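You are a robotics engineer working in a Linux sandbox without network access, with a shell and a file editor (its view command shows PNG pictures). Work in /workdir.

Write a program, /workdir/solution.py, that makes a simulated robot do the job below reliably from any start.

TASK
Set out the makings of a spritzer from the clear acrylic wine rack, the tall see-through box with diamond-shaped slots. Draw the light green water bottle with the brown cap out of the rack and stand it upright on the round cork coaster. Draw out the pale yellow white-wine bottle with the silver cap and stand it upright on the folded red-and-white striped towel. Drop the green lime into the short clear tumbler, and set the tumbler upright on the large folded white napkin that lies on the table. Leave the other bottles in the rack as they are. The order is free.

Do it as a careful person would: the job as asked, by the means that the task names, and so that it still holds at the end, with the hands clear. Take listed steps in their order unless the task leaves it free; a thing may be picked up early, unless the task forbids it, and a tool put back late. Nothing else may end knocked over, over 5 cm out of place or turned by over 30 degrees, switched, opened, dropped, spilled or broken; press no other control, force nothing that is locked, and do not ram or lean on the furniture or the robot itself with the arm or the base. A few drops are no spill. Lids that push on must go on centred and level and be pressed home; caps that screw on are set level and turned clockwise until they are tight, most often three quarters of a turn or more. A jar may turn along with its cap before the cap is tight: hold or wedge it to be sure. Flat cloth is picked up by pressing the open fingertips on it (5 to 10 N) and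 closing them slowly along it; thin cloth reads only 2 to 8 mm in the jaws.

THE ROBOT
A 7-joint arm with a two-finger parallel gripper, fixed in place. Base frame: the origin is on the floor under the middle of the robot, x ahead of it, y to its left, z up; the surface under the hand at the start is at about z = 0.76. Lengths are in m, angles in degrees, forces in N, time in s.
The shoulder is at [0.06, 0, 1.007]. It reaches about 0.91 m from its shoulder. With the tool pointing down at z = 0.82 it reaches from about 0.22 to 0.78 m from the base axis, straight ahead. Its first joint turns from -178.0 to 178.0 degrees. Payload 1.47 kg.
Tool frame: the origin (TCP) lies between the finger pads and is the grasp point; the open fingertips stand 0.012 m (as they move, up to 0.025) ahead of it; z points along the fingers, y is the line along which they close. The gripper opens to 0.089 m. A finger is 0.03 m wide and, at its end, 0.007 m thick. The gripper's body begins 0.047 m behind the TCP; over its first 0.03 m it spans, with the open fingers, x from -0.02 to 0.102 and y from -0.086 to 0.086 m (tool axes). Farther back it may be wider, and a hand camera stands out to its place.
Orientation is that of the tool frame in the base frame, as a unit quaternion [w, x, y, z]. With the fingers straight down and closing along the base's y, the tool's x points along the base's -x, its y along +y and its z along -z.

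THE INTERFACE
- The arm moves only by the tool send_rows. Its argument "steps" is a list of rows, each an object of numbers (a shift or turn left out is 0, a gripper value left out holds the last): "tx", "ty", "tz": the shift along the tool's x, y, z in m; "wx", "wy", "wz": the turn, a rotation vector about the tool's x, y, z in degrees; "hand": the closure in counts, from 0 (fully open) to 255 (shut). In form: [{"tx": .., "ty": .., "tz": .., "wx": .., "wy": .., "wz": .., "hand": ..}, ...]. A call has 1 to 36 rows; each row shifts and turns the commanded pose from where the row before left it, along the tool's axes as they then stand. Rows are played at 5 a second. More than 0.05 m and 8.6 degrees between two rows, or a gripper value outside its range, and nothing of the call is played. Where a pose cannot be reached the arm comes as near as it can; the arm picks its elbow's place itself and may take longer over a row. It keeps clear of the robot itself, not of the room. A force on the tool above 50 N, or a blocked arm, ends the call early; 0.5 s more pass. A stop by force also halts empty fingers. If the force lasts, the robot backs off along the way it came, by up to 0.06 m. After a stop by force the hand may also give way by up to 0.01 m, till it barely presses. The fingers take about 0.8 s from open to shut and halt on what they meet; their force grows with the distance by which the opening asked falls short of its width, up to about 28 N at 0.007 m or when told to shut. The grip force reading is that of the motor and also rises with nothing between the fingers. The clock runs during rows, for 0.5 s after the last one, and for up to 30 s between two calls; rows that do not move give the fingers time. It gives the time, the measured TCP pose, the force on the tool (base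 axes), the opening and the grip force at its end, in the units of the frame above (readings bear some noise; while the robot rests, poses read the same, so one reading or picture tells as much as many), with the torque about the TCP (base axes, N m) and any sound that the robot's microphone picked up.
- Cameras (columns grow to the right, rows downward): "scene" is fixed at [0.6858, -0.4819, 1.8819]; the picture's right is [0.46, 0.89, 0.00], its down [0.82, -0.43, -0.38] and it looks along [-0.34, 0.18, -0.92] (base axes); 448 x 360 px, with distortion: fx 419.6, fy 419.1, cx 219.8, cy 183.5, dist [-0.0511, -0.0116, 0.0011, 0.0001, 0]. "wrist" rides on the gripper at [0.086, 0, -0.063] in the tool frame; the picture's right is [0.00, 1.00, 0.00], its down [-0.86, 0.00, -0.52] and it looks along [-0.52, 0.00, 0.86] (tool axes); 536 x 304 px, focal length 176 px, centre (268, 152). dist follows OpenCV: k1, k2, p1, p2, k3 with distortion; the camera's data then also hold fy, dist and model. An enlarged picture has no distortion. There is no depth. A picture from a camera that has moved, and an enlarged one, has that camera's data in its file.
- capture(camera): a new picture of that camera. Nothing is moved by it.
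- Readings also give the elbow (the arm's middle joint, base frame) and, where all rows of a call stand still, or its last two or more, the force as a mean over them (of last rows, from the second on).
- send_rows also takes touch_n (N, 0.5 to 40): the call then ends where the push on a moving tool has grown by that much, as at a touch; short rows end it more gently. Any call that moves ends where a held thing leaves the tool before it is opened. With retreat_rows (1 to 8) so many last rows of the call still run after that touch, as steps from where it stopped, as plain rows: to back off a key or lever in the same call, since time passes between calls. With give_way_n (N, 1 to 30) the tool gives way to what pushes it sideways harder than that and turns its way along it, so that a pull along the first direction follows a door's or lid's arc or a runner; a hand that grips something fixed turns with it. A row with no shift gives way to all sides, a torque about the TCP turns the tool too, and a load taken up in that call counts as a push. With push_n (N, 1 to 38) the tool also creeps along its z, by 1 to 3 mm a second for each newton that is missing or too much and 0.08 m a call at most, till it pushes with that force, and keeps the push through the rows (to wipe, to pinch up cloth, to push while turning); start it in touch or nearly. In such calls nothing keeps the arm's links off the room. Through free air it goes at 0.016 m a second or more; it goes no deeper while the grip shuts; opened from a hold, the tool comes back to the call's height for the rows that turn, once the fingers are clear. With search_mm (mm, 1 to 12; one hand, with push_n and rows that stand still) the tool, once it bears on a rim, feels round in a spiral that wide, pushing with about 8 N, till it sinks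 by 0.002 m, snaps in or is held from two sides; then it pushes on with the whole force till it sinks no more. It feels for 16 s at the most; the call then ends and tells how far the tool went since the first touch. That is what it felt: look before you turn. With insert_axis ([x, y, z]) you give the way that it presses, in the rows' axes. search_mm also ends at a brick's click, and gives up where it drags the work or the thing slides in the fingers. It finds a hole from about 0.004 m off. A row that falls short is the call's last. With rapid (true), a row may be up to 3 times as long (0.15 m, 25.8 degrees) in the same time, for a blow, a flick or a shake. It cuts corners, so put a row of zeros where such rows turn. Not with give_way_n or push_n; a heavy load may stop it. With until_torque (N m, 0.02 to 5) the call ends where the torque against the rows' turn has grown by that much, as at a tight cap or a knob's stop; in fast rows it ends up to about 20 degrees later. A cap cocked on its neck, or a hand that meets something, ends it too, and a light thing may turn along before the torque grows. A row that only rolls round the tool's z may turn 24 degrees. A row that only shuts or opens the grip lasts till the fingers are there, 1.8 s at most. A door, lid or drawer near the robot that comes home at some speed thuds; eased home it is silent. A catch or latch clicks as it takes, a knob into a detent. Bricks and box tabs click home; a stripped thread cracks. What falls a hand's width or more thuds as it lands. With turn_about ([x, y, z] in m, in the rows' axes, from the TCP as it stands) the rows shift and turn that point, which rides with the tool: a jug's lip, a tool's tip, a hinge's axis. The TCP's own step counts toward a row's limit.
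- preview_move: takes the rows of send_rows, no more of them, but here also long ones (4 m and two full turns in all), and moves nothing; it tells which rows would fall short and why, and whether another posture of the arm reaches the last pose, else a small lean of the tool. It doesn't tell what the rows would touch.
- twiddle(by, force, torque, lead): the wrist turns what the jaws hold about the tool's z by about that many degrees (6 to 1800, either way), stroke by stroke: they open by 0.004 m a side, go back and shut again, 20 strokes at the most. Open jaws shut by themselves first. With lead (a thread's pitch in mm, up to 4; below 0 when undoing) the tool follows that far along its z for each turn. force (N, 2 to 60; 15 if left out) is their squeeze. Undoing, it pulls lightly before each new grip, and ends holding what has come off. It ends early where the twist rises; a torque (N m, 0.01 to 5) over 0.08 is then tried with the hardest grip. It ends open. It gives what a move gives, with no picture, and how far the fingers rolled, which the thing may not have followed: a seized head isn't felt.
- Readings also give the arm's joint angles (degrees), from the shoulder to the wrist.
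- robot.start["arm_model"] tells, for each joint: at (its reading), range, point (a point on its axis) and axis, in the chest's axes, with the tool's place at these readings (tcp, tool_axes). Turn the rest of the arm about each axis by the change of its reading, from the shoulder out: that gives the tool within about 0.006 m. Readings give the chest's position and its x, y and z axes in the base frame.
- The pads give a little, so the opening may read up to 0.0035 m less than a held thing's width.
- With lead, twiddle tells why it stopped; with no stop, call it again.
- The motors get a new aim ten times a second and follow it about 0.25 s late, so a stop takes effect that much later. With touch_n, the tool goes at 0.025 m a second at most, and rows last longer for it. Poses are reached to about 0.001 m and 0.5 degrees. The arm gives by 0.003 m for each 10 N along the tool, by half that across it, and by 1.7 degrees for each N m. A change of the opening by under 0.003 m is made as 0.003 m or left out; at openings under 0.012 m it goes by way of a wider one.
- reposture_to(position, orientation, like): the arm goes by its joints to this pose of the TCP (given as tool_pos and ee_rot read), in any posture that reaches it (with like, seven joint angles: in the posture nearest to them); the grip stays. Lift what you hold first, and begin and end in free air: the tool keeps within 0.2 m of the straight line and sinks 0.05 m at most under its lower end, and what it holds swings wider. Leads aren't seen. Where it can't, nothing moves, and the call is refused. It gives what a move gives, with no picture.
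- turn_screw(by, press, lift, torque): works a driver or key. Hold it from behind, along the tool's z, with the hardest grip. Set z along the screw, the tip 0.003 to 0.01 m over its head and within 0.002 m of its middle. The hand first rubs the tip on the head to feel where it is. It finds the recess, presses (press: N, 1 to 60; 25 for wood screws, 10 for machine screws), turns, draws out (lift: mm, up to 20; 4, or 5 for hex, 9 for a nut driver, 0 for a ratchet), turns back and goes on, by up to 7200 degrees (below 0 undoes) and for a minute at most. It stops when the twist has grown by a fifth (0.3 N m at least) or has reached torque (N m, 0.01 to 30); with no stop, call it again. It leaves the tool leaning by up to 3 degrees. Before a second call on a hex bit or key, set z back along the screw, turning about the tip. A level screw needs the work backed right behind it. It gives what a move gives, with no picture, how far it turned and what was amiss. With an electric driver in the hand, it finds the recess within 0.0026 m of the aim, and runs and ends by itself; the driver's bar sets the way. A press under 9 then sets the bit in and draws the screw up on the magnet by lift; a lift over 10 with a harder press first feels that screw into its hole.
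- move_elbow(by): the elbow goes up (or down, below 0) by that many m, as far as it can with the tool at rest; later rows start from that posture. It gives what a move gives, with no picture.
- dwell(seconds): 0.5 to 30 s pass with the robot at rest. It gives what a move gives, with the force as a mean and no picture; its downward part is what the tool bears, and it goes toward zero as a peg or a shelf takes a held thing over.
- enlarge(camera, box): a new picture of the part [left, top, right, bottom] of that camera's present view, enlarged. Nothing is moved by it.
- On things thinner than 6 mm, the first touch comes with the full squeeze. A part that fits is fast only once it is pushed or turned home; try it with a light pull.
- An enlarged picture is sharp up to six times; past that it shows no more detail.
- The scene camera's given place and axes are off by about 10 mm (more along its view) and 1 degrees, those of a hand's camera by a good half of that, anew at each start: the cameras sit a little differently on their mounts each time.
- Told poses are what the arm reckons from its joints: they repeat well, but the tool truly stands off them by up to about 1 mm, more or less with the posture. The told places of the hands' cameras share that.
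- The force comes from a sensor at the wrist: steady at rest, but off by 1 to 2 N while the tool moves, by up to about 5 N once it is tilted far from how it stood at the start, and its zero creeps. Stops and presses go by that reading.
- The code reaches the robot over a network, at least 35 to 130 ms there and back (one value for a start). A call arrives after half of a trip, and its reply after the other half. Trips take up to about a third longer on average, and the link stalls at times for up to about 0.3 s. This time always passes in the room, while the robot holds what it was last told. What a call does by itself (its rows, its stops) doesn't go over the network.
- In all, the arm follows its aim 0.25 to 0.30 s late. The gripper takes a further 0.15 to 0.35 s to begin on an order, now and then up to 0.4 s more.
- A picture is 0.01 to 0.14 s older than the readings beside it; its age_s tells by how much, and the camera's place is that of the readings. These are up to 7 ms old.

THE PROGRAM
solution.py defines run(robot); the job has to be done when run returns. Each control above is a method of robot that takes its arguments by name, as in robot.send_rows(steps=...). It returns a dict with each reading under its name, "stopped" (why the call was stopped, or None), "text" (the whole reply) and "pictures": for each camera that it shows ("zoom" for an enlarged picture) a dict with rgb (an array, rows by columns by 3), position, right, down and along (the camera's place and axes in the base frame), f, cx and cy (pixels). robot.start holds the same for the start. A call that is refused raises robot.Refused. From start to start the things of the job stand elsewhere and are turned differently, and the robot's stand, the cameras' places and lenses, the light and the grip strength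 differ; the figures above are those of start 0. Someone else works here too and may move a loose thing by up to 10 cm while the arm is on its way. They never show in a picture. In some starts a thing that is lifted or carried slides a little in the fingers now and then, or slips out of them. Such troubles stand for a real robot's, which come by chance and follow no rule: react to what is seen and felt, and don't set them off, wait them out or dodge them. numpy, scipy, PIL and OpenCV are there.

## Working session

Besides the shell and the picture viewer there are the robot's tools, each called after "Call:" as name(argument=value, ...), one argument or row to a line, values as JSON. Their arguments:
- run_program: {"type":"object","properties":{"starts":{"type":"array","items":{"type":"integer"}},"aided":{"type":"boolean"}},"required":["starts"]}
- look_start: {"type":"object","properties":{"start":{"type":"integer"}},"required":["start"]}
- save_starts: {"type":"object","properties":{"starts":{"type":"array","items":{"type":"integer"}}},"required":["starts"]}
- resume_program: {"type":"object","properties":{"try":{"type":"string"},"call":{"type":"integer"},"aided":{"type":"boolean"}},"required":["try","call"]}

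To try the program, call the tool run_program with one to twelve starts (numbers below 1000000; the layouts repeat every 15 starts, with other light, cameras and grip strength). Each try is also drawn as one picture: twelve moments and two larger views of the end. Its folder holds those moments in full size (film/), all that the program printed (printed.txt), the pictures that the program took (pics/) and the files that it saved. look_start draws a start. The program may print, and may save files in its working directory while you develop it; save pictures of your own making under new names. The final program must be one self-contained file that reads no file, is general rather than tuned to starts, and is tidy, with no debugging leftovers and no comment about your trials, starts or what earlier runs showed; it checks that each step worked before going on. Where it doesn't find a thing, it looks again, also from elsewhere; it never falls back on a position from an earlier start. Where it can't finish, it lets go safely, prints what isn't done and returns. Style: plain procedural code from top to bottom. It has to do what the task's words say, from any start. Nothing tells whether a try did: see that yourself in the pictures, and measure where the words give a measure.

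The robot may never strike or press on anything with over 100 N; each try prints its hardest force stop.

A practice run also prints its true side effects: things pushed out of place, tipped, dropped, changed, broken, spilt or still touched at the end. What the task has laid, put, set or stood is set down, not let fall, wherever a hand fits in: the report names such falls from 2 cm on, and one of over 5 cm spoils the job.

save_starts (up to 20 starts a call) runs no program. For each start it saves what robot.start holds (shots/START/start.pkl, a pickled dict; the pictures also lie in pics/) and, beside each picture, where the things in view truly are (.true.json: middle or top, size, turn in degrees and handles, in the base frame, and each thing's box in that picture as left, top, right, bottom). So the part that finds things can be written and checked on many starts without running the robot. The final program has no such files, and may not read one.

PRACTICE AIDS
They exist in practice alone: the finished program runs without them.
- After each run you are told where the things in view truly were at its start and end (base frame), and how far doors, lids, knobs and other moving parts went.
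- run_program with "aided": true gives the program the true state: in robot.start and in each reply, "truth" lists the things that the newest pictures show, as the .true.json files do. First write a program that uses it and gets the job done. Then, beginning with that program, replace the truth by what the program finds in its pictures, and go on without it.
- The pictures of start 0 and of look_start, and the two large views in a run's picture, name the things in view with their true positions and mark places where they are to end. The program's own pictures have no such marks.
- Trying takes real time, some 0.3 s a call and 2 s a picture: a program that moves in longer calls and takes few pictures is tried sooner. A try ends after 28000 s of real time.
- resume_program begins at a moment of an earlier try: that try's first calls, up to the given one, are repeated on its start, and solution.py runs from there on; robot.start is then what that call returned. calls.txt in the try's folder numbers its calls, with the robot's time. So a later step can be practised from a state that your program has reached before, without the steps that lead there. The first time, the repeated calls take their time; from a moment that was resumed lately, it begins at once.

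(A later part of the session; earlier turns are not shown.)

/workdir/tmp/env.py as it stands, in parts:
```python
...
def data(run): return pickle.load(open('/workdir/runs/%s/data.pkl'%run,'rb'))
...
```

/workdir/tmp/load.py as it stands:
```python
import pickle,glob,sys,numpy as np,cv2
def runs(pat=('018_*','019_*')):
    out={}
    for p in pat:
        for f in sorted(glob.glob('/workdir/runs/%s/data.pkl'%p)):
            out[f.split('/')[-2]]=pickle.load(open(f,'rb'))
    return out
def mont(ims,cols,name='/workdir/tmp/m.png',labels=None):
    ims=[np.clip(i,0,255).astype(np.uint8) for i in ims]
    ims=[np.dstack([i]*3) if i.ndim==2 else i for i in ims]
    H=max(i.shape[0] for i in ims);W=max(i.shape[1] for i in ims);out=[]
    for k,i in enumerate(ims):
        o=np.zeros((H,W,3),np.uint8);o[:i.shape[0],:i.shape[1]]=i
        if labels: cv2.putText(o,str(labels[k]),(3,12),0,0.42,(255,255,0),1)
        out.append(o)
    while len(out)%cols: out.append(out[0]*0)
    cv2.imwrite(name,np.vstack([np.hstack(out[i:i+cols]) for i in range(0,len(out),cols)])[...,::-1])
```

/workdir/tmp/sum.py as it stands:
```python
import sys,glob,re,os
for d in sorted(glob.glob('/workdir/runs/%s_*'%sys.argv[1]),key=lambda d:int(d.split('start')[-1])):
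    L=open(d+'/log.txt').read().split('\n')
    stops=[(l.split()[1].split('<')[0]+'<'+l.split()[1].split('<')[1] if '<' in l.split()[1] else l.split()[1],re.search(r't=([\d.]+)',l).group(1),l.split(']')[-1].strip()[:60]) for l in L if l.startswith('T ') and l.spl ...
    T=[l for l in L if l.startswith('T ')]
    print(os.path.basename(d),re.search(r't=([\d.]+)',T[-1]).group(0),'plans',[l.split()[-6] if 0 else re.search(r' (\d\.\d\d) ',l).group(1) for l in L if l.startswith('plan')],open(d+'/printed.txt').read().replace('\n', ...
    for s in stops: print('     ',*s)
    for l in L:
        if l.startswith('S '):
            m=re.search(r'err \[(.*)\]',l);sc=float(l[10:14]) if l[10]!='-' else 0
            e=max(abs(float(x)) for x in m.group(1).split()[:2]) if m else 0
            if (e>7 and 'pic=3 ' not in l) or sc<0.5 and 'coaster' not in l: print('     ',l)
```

```bash
cd /workdir; python tmp/sum.py 021 | cut -c1-170; grep -v "^T " runs/021_start17/log.txt | head -32| cut -c1-150
```

```text
021_start17 t=252.0 plans ['0.65', '0.60', '0.46', '0.59', '0.64'] Setback: the napkin is gone. 
      S white-w 0.48 n=2 pic=5 [ 0.541 -0.439  1.126] err [-2. -2. -0.]
      S napkin  0.47 n=1 pic=11 [ 0.548 -0.324  0.76 ] err [275. 143.   0.]
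      S napkin  0.44 n=1 pic=12 [ 0.569 -0.303  0.76 ] err [275. 173.   0.]
      S tumbler 0.48 n=1 pic=15 [ 0.617 -0.25   0.767] err [-3. -1.  7.]
      S tumbler 0.42 n=1 pic=16 [ 0.622 -0.248  0.767] err [-1.  3.  7.]
      S coaster 0.38 n=1 pic=23 [ 0.363 -0.426  0.76 ] err [  5. -25.   0.]
      S coaster 0.34 n=1 pic=24 [ 0.312 -0.478  0.76 ] err [  4. -97.   0.]
      S napkin  0.50 n=3 pic=27 [ 0.623 -0.249  0.76 ] err [275. 249.   0.]
      S tumbler 0.43 n=3 pic=27 [ 0.615 -0.254  0.767] err [-2. -6.  7.]
021_start18 t=239.7 plans ['1.00', '1.00', '1.00', '1.00', '1.00', '0.57', '0.65'] Setback: the tumbler slipped out of the jaws. 
      run_path<carry_along 53.2 stopped in row 7: the held thing left the tool; the commande
      S coaster 0.38 n=1 pic=27 [ 0.419 -0.477  0.76 ] err [ 6. 22.  0.]
021_start19 t=231.5 plans ['0.94', '0.85', '0.57', '0.83'] 
      S coaster 0.27 n=1 pic=21 [ 0.212 -0.389  0.76 ] err [  9. -48.   0.]
021_start20 t=260.9 plans ['0.84', '1.00', '0.60', '0.48', '0.77'] Setback: the water bottle ended beside its place. 
      S towel   0.44 n=1 pic=16 [ 0.126 -0.627  0.76 ] err [ 2. -2.  0.]
      S coaster 0.56 n=1 pic=21 [ 0.341 -0.595  0.76 ] err [  8. -70.   0.]
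      S coaster 0.08 n=1 pic=26 [ 0.422 -0.61   0.76 ] err [ 76. -24.   0.]
021_start21 t=283.9 plans ['0.98', '0.95', '0.60', '0.28', '0.44', '0.58'] Setback: the water bottle ended beside its place. Setback: the water bottle ended beside its pl
      S coaster 0.50 n=1 pic=21 [ 0.534 -0.544  0.76 ] err [29. 13.  0.]
      S coaster 0.14 n=1 pic=24 [ 0.512 -0.529  0.76 ] err [2. 9. 0.]
021_start22 t=291.9 plans ['0.94', '1.00', '0.60', '0.22', '0.95', '1.00'] Setback: the water bottle ended beside its place. Setback: the water bottle ended beside its pl
      S coaster 0.55 n=1 pic=21 [ 0.39  -0.623  0.76 ] err [  1. -41.   0.]
      S white-w 0.48 n=3 pic=32 [ 0.265 -0.62   1.079] err [-2.  4.  2.]
021_start23 t=285.5 plans ['1.00', '1.00', '0.61', '0.22', '0.27'] Setback: the water bottle ended beside its place. Setback: the water bottle ended beside its place. Set
      S coaster 0.56 n=1 pic=21 [ 0.401 -0.759  0.76 ] err [ 49. -48.   0.]
      S coaster 0.10 n=1 pic=24 [ 0.392 -0.703  0.76 ] err [  3. -14.   0.]
      S water b 0.95 n=1 pic=25 [ 0.405 -0.784  1.048] err [ 10. -10.   1.]
      S white-w 0.43 n=3 pic=28 [ 0.36  -0.646  1.08 ] err [ 67. 102.   0.]
      S water b 0.00 n=3 pic=28 [ 0.203 -0.712  1.043] err [-184. -102.   -4.]
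      S water b 0.00 n=2 pic=30 [ 0.203 -0.712  1.043] err [-184. -102.   -4.]
      S water b 0.00 n=2 pic=30 [ 0.176 -0.702  1.043] err [-210. -115.   -4.]
      S water b 0.00 n=3 pic=31 [ 0.203 -0.712  1.043] err [-184. -102.   -4.]
      S water b 0.00 n=3 pic=31 [ 0.176 -0.702  1.043] err [-210. -115.   -4.]
      S water b 0.00 n=3 pic=32 [ 0.193 -0.815  1.043] err [-118. -182.   -4.]
      S water b 0.00 n=3 pic=32 [ 0.164 -0.819  1.043] err [-135. -205.   -4.]
      S water b 0.00 n=3 pic=33 [ 0.232 -0.911  1.043] err [ -23. -222.   -4.]
      S water b 0.00 n=3 pic=33 [ 0.208 -0.927  1.043] err [ -27. -250.   -4.]
      S water b 0.00 n=3 pic=34 [ 0.202 -0.852  1.043] err [ -85. -202.   -4.]
      S water b 0.00 n=3 pic=34 [ 0.174 -0.861  1.043] err [ -98. -228.   -4.]
      S water b 0.00 n=3 pic=35 [ 0.193 -0.815  1.043] err [-118. -182.   -4.]
      S water b 0.05 n=3 pic=35 [ 0.51  -0.678  1.043] err [  9. 140.  -4.]
021_start24 t=305.6 plans ['0.98', '1.00', '0.63', '0.63', '0.98', '0.92'] Setback: the water bottle ended beside its place. Setback: the water bottle ended beside its pl
      S coaster 0.50 n=1 pic=22 [ 0.209 -0.428  0.76 ] err [-13. -31.   0.]
      S coaster 0.36 n=1 pic=30 [ 0.271 -0.455  0.76 ] err [49. -7.  0.]
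021_start25 t=247.9 plans ['0.95', '0.60', '0.61', '0.88'] Setback: the water bottle ended beside its place. Setback: the arm has no way to take the water bottle to the c
      S coaster 0.53 n=1 pic=21 [ 0.762 -0.124  0.76 ] err [ 33. -67.   0.]
      S tumbler 0.45 n=3 pic=24 [0.4   0.121 0.767] err [1. 1. 1.]
021_start26 t=215.8 plans ['0.90', '0.33', '0.60', '1.00'] 
      S coaster 0.44 n=1 pic=21 [ 0.163 -0.534  0.76 ] err [  3. -66.   0.]
      S tumbler 0.49 n=3 pic=24 [ 0.452 -0.357  0.767] err [-0.  1.  1.]
rack 0.6182193 [np.float32(0.6980861), np.float32(0.0)] {'at': array([ 0.4401, -0.5535,  1.127 ]), 'along': array([ 0.7101, -0.7041,  0.    ])}
S coaster 0.83 n=3 pic=3 [ 0.376 -0.404  0.76 ] err [-2. -0.  0.]
S napkin  0.50 n=3 pic=3 [ 0.621 -0.248  0.76 ] err [271. 251.   0.]
S coaster 0.84 n=3 pic=3 [ 0.376 -0.405  0.76 ] err [-0. -1.  0.]
S napkin  0.50 n=3 pic=3 [ 0.62  -0.251  0.76 ] err [273. 248.   0.]
S towel   0.89 n=3 pic=3 [ 0.16  -0.589  0.76 ] err [-1. -1.  0.]
S tumbler 0.65 n=3 pic=3 [ 0.388 -0.013  0.76 ] err [1. 1. 0.]
S lime    0.91 n=3 pic=3 [ 0.578 -0.372  0.76 ] err [-1. -2.  0.]
S white-w 0.48 n=2 pic=5 [ 0.541 -0.439  1.126] err [-2. -2. -0.]
S water b 0.76 n=2 pic=5 [ 0.44  -0.554  1.128] err [ 1. -2.  2.]
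plan tumbler 0.65 [4] promise 1.00 seed 14
S tumbler 0.81 n=1 pic=6 [ 0.387 -0.013  0.76 ] err [-0. -0.  0.]
S tumbler 0.86 n=1 pic=7 [ 0.369 -0.066  0.76 ] err [-2.  3.  0.]
S tumbler 0.90 n=1 pic=8 [ 0.367 -0.07   0.76 ] err [-1. -0.  0.]
plan tumbler 0.60 [6] promise 1.00 seed 22
S tumbler 0.92 n=1 pic=9 [ 0.367 -0.07   0.76 ] err [-1. -0.  0.]
S tumbler 0.91 n=1 pic=10 [ 0.367 -0.07   0.76 ] err [-1. -0.  0.]
carry [0.7523] 29 [0.287  0.3469 0.413  0.5143 0.6992 0.7713 0.833  0.9034 0.9081 0.86  ] 0.8212415
S napkin  0.47 n=1 pic=11 [ 0.548 -0.324  0.76 ] err [275. 143.   0.]
S napkin  0.44 n=1 pic=12 [ 0.569 -0.303  0.76 ] err [275. 173.   0.]
plan lime 0.46 [56] promise 0.70 seed 24
S lime    0.96 n=1 pic=13 [ 0.577 -0.374  0.76 ] err [-1. -3.  0.]
S lime    0.98 n=1 pic=14 [ 0.577 -0.373  0.76 ] err [-1. -3.  0.]
carry [0.6701] 22 [1.     1.     1.     1.     1.     1.     1.     0.7804 0.5614 0.5229] 0.6954496
S tumbler 0.48 n=1 pic=15 [ 0.617 -0.25   0.767] err [-3. -1.  7.]
S tumbler 0.42 n=1 pic=16 [ 0.622 -0.248  0.767] err [-1.  3.  7.]
S lime    1.00 n=1 pic=16 [ 0.626 -0.256  0.779] err [ 2. -0. 23.]
plan white-wine bottle 0.59 [4] promise 0.59 seed 25
S white-w 0.92 n=1 pic=17 [ 0.541 -0.438  1.125] err [-2. -1. -1.]
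S white-w 0.78 n=1 pic=18 [ 0.541 -0.439  1.125] err [-2. -2. -1.]
carry [0.9651] 29 [0.     0.     0.     0.     0.     0.     0.     0.     0.0839 0.2614] 0.44990665
S towel   0.58 n=1 pic=19 [ 0.159 -0.595  0.76 ] err [ 3. -6.  0.]
```

```bash
cd /workdir/tmp; cat > a1.py <<'E'
from env import *
ims=[];lab=[]
for r,idx in (('021_start17',[0,1,2,11]),('021_start20',[20,21]),('021_start23',[20,21,25])):
    D=data(r)
    for i in idx: ims.append(D[i]['pic']['rgb']);lab.append('%s %d'%(r,i))
mont(ims,3,labels=lab)
print(data('021_start17')[5]['job']['table colour'])
E
python a1.py
```

```text
[244. 233. 251.]
```

View /workdir/tmp/m.png

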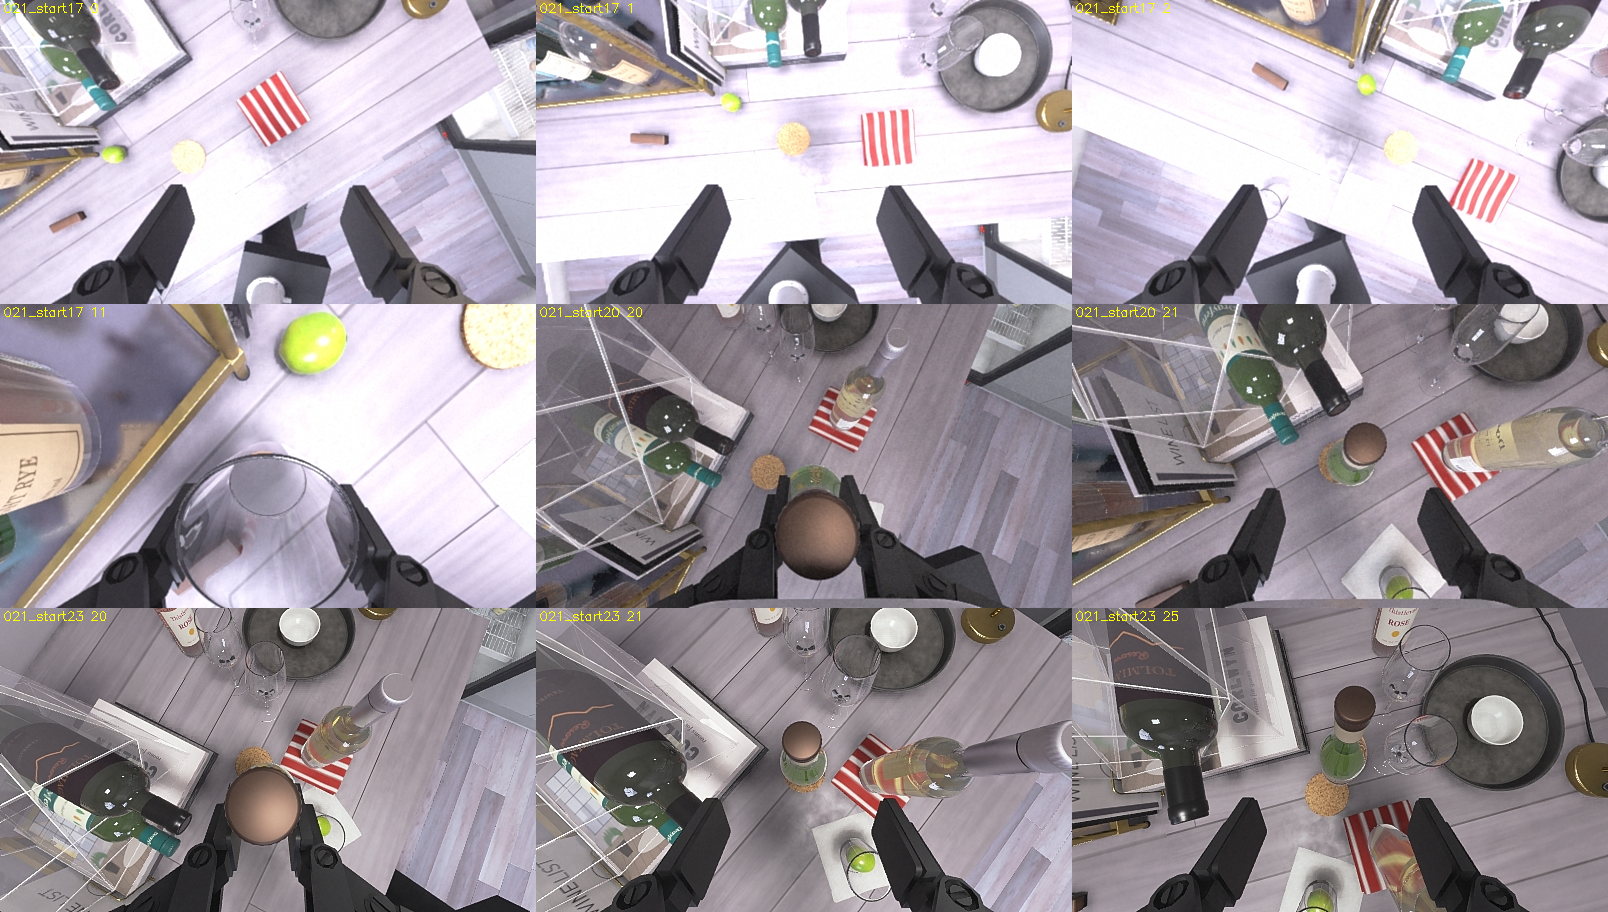

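Call:
save_starts(
  starts=[17,27,28,29,30,31,32,33,34,35,36,37,38,39,40,41,42,43,44,45],
)

```text
shots/17: start.pkl, pics/000_scene.true.json, pics/000_wrist.true.json
shots/27: start.pkl, pics/000_scene.true.json, pics/000_wrist.true.json
shots/28: start.pkl, pics/000_scene.true.json, pics/000_wrist.true.json
shots/29: start.pkl, pics/000_scene.true.json, pics/000_wrist.true.json
shots/30: start.pkl, pics/000_scene.true.json, pics/000_wrist.true.json
shots/31: start.pkl, pics/000_scene.true.json, pics/000_wrist.true.json
shots/32: start.pkl, pics/000_scene.true.json, pics/000_wrist.true.json
shots/33: start.pkl, pics/000_scene.true.json, pics/000_wrist.true.json
shots/34: start.pkl, pics/000_scene.true.json, pics/000_wrist.true.json
shots/35: start.pkl, pics/000_scene.true.json, pics/000_wrist.true.json
shots/36: start.pkl, pics/000_scene.true.json, pics/000_wrist.true.json
shots/37: start.pkl, pics/000_scene.true.json, pics/000_wrist.true.json
shots/38: start.pkl, pics/000_scene.true.json, pics/000_wrist.true.json
shots/39: start.pkl, pics/000_scene.true.json, pics/000_wrist.true.json
shots/40: start.pkl, pics/000_scene.true.json, pics/000_wrist.true.json
shots/41: start.pkl, pics/000_scene.true.json, pics/000_wrist.true.json
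shots/42: start.pkl, pics/000_scene.true.json, pics/000_wrist.true.json
shots/43: start.pkl, pics/000_scene.true.json, pics/000_wrist.true.json
shots/44: start.pkl, pics/000_scene.true.json, pics/000_wrist.true.json
shots/45: start.pkl, pics/000_scene.true.json, pics/000_wrist.true.json
```

```bash
cd /workdir; ls shots; ls shots/17 shots/17/pics
```

```text
0
1
10
11
12
13
14
17
2
27
28
29
3
30
31
32
33
34
35
36
37
38
39
4
40
41
42
43
44
45
5
6
7
8
9
shots/17:
pics
start.pkl

shots/17/pics:
000_scene.json
000_scene.png
000_scene.true.json
000_wrist.json
000_wrist.png
000_wrist.true.json
```

```bash
cd /workdir/tmp; cat > a5.py <<'E'
from load import *
ims=[];lab=[]
for k in [17]+list(range(27,46)):
    s=pickle.load(open('/workdir/shots/%d/start.pkl'%k,'rb'))['pictures']
    a,b=s['scene']['rgb'],s['wrist']['rgb']
    print(k,np.percentile(a[...,1],[50,90]),np.percentile(b[:200,:,1],[50,90]),end=' | ')
    ims.append(np.vstack([cv2.resize(a,(314,252),interpolation=cv2.INTER_AREA),cv2.resize(b[:220],(314,129),interpolation=cv2.INTER_AREA)]));lab.append(k)
mont(ims,5,labels=lab)
E
python a5.py
```

```text
17 [141. 200.] [224. 254.] | 27 [153. 201.] [172. 234.] | 28 [144. 185.] [146. 183.] | 29 [115. 188.] [160. 200.] | 30 [168. 201.] [124. 162.] | 31 [137. 183.] [143. 186.] | 32 [132. 180.] [120. 155.] | 33 [126. 185.] [133. 166.] | 34 [137. 189.] [109. 151.] | 35 [134. 175.] [154. 209.] | 36 [160. 212.] [129. 206.] | 37 [150. 240.] [159. 216.] | 38 [ 89. 118.] [100. 120.] | 39 [146. 189.] [137. 175.] | 40 [152. 189.] [126. 155.] | 41 [154. 193.] [155. 204.] | 42 [133. 197.] [154. 219.] | 43 [117. 197.] [139. 170.] | 44 [146. 213.] [100. 124.] | 45 [120. 187.] [126. 179.] | 
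```

View /workdir/tmp/m.png

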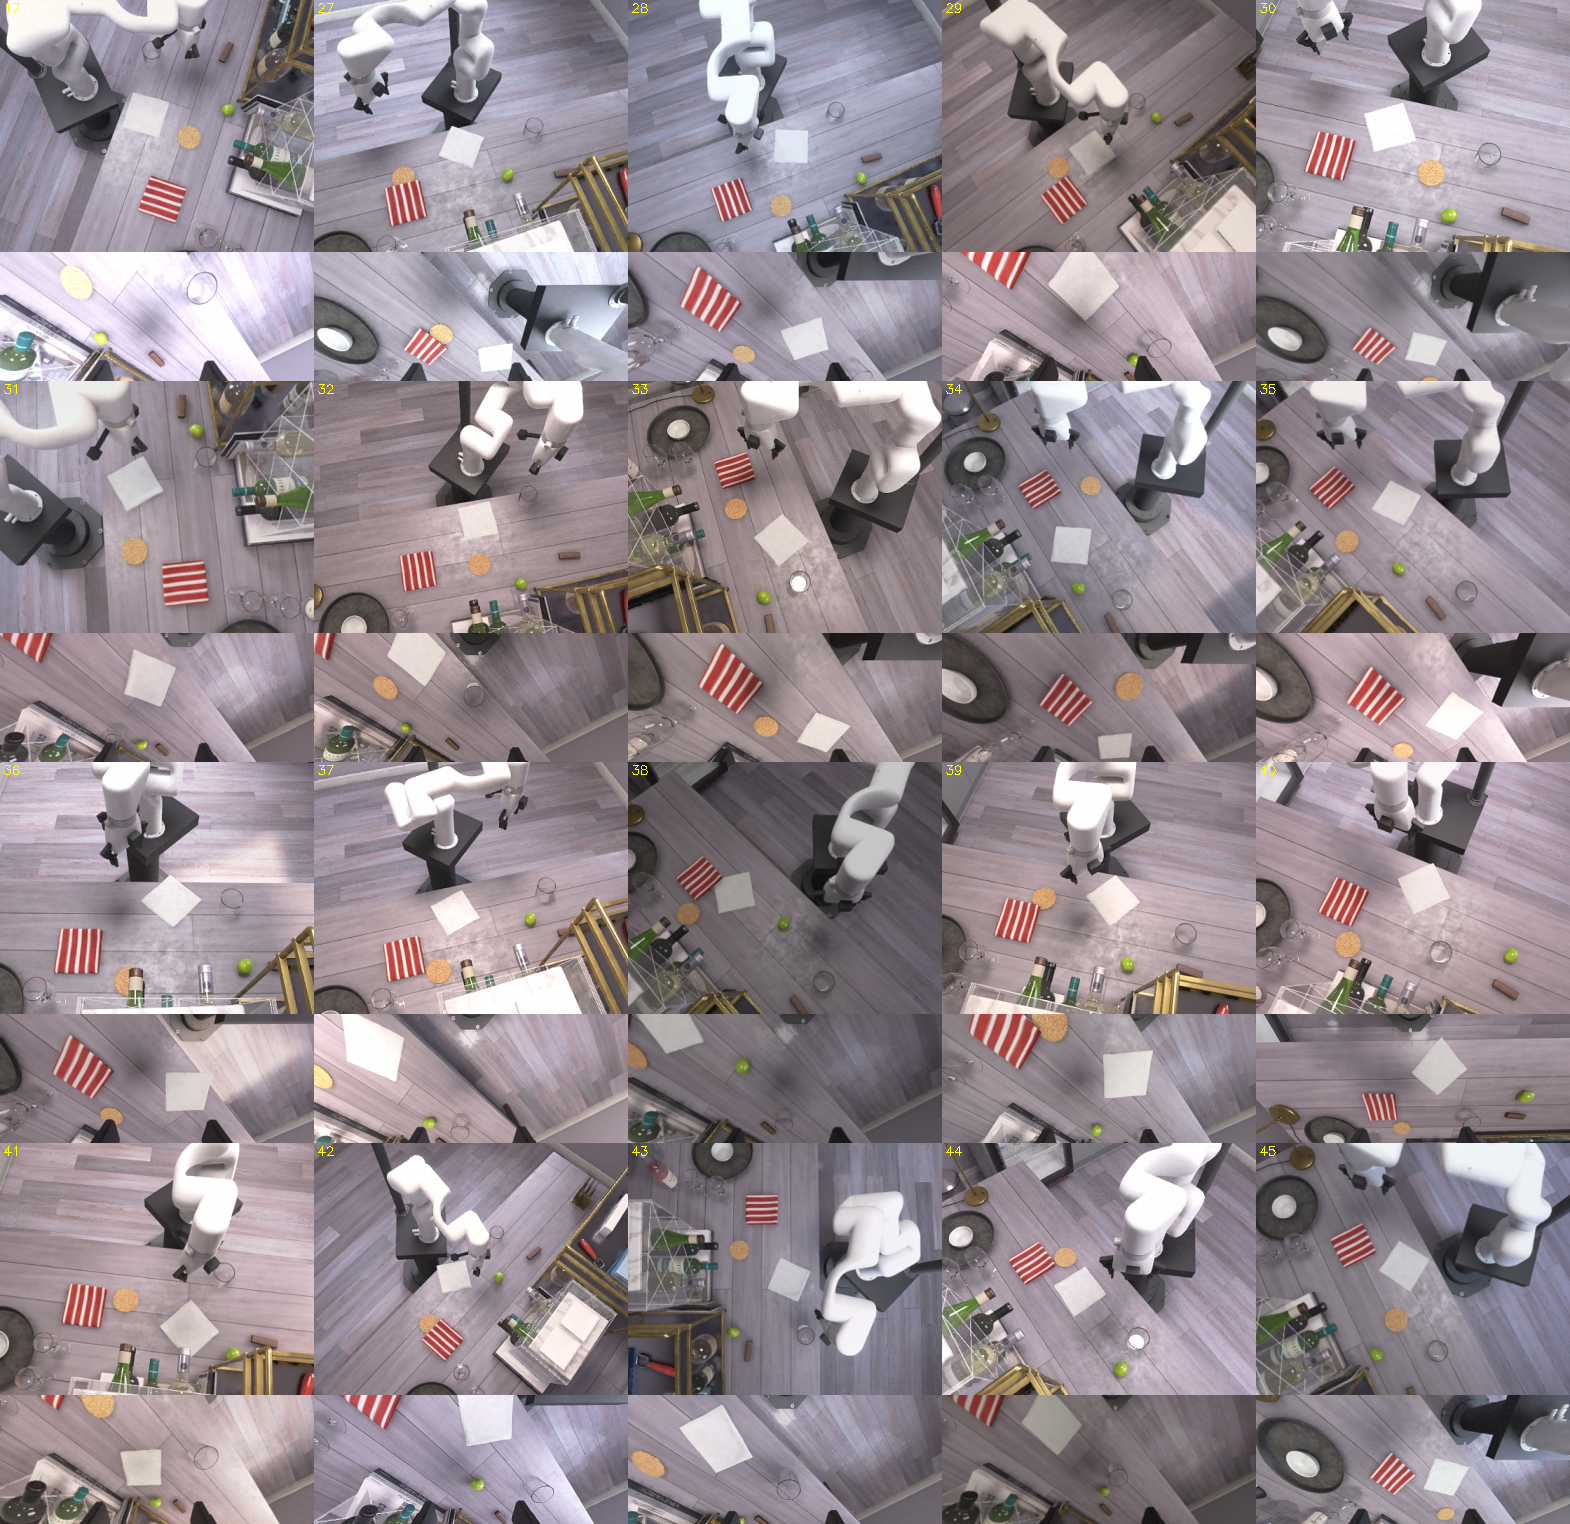

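```bash
cd /workdir; python -c "
import pickle
s=pickle.load(open('shots/17/start.pkl','rb'))
print({k:v for k,v in s['pictures']['scene'].items() if k!='rgb'});print({k:v for k,v in s['pictures']['wrist'].items() if k!='rgb'})"; head -c 700 shots/17/pics/000_scene.true.json; echo; grep -n "" runs/021_start18/log.txt | sed -n '/^2[6-9]:\|^3[0-9]:\|^4[0-6]:/p' | cut -c1-230
```

```text
{'position': array([ 0.1777, -0.4638,  1.9799]), 'right': array([ 0.9005, -0.4348,  0.    ]), 'down': array([-0.4304, -0.8914, -0.1421]), 'along': array([ 0.0618,  0.128 , -0.9898]), 'f': 409.6, 'cx': 219.8, 'cy': 183.5, 'fy': 409.1, 'dist': array([-0.0511, -0.0116,  0.0011,  0.0001,  0.    ]), 'model': 'radial', 'age_s': 0.061}
{'position': array([ 0.3571, -0.1323,  1.1619]), 'right': array([0.0055, 1.    , 0.0019]), 'down': array([ 0.8555, -0.0057,  0.5177]), 'along': array([ 0.5178, -0.0012, -0.8556]), 'f': 175.9, 'cx': 268.0, 'cy': 152.0, 'age_s': 0.054}
{"time_s": 0.0, "things": [{"name": "mineral water bottle", "centre": [0.542, -0.654, 1.128], "size": [0.078, 0.078, 0.28], "yaw": 45.0, "tilt": 91, "foot_top_z": [1.087, 1.168], "box": [356, 222, 451, 279]}, {"name": "coaster", "centre": [0.377, -0.405, 0.763], "size": [0.1, 0.1, 0.006], "yaw": -137.0, "tilt": 0, "foot_top_z": [0.76, 0.766], "box": [253, 180, 286, 213]}, {"name": "lime", "centre": [0.58, -0.372, 0.783], "size": [0.059, 0.048, 0.046], "yaw": -174.0, "tilt": 0, "foot_top_z": [0.76, 0.806], "box": [316, 149, 334, 166]}, {"name": "tumbler", "centre": [0.387, -0.013, 0.806], "size": [0.08, 0.078, 0.092], "yaw": 160.0, "tilt": 0, "foot_top_z": [0.76, 0.852], "box": [203, 59, 230,
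26:carry [1.] 29 [0.4942 0.5367 0.6434 0.6803 0.7567 0.7928 0.8222 0.8389 0.7874 0.7834] 0.7970892
27:T run_path<carry_along<bring         t=53.2 p=[ 0.5049 -0.1957  0.8789] dp=[0. 0. 0.] dr=[0. 0. 0.] F=[-0.5, 2.1, 6.6] T=[0.14, 0.02, -0.01] w=0.0 g=18.8 q=[-24, 0, 0, 140, 14, 21, -26] stopped in row 7: the held thing left the
28:T set_jaws<free_hand<run             t=55.3 p=[ 0.5052 -0.1947  0.8775] dp=[ 0.3  1.  -1.4] dr=[ 0.1  0.5 -0.1] F=[0.2, 0.1, -0.1] T=[-0.01, 0.01, -0.02] w=0.0887 g=0.0 q=[-24, 0, 0, 140, 13, 21, -26]  
29:plan tumbler 1.00 [0] promise 1.00 seed 8
30:T run_path<travel<approach           t=58.2 p=[ 0.537  -0.0985  0.9347] dp=[ 0.3  0.5 -1.7] dr=[0.1 0.1 0.2] F=[0.3, -0.3, 0.0] T=[0.04, 0.03, 0.0] w=0.0887 g=0.1 q=[-19, -6, 7, 137, 3, 30, -4]  
31:S tumbler 0.80 n=1 pic=8 [ 0.525 -0.15   0.76 ] err [ 1. -0.  0.]
32:plan tumbler 1.00 [0] promise 1.00 seed 9
33:T run_path<travel<approach           t=61.0 p=[ 0.4878 -0.1384  0.9349] dp=[-0.6  0.9 -1.5] dr=[ 0.1 -0.  -0.1] F=[0.0, 0.1, 0.1] T=[0.0, 0.01, -0.01] w=0.0887 g=0.1 q=[-22, -13, 4, 144, 3, 30, -5]  
34:S tumbler 0.88 n=1 pic=9 [ 0.525 -0.149  0.76 ] err [1. 1. 0.]
35:T run_path<move<approach             t=62.4 p=[ 0.5002 -0.1419  0.9017] dp=[-0.2  0.4 -1.8] dr=[0.1 0.1 0. ] F=[0.2, 0.1, 0.1] T=[-0.02, 0.03, -0.02] w=0.0887 g=0.0 q=[-22, -7, 4, 144, 3, 23, -4]  
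36:S tumbler 0.79 n=1 pic=10 [ 0.525 -0.105  0.76 ] err [ 6. -7.  0.]
37:T run_path<move<approach             t=63.9 p=[ 0.4885 -0.1381  0.9347] dp=[-0.4  0.9 -1.7] dr=[-0. -0. -0.] F=[0.3, 0.1, 0.0] T=[-0.01, 0.05, -0.02] w=0.0887 g=0.0 q=[-22, -13, 4, 144, 3, 30, -4]  
38:S tumbler 0.85 n=1 pic=11 [ 0.527 -0.083  0.76 ] err [0. 1. 0.]
39:plan tumbler 1.00 [0] promise 1.00 seed 10
40:T run_path<travel<approach           t=66.8 p=[ 0.4891 -0.076   0.9351] dp=[-0.3  0.9 -1.3] dr=[ 0.1  0.  -0.1] F=[0.1, 0.1, -0.1] T=[-0.02, 0.01, -0.02] w=0.0887 g=0.0 q=[-17, -16, 7, 146, 5, 30, -4]  
41:S tumbler 0.92 n=1 pic=12 [ 0.527 -0.083  0.76 ] err [0. 0. 0.]
42:T run_path<move<approach             t=68.2 p=[ 0.5016 -0.0784  0.902 ] dp=[ 0.3  0.6 -1.5] dr=[ 0.1  0.1 -0.2] F=[0.2, 0.1, 0.2] T=[-0.03, 0.04, -0.01] w=0.0887 g=0.0 q=[-17, -10, 7, 147, 4, 23, -4]  
43:S tumbler 0.91 n=1 pic=13 [ 0.526 -0.083  0.76 ] err [0. 0. 0.]
44:T run_path<pick_up<deliver           t=72.3 p=[ 0.5259 -0.083   0.8318] dp=[-0.4  0.1 -1.2] dr=[ 0.1  0.  -0.2] F=[0.4, 0.2, -0.1] T=[-0.02, 0.06, -0.01] w=0.0887 g=0.0 q=[-17, 5, 7, 145, 0, 10, -1]  
45:T set_jaws<pick_up<deliver           t=74.3 p=[ 0.5255 -0.0828  0.8321] dp=[-0.8  0.3 -0.9] dr=[ 0.1  0.  -0.2] F=[0.1, 0.2, 0.2] T=[0.0, 0.03, -0.02] w=0.0792 g=27.8 q=[-17, 5, 7, 145, 0, 10, -1]  
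46:T run_path<carry_along<pick_up       t=76.2 p=[ 0.5258 -0.0827  0.8722] dp=[-0.5  0.4 -0.8] dr=[ 0.1  0.1 -0.2] F=[0.0, 0.0, -2.8] T=[-0.01, 0.0, 0.0] w=0.0792 g=27.6 q=[-17, -1, 7, 143, 2, 18, -2]  
```

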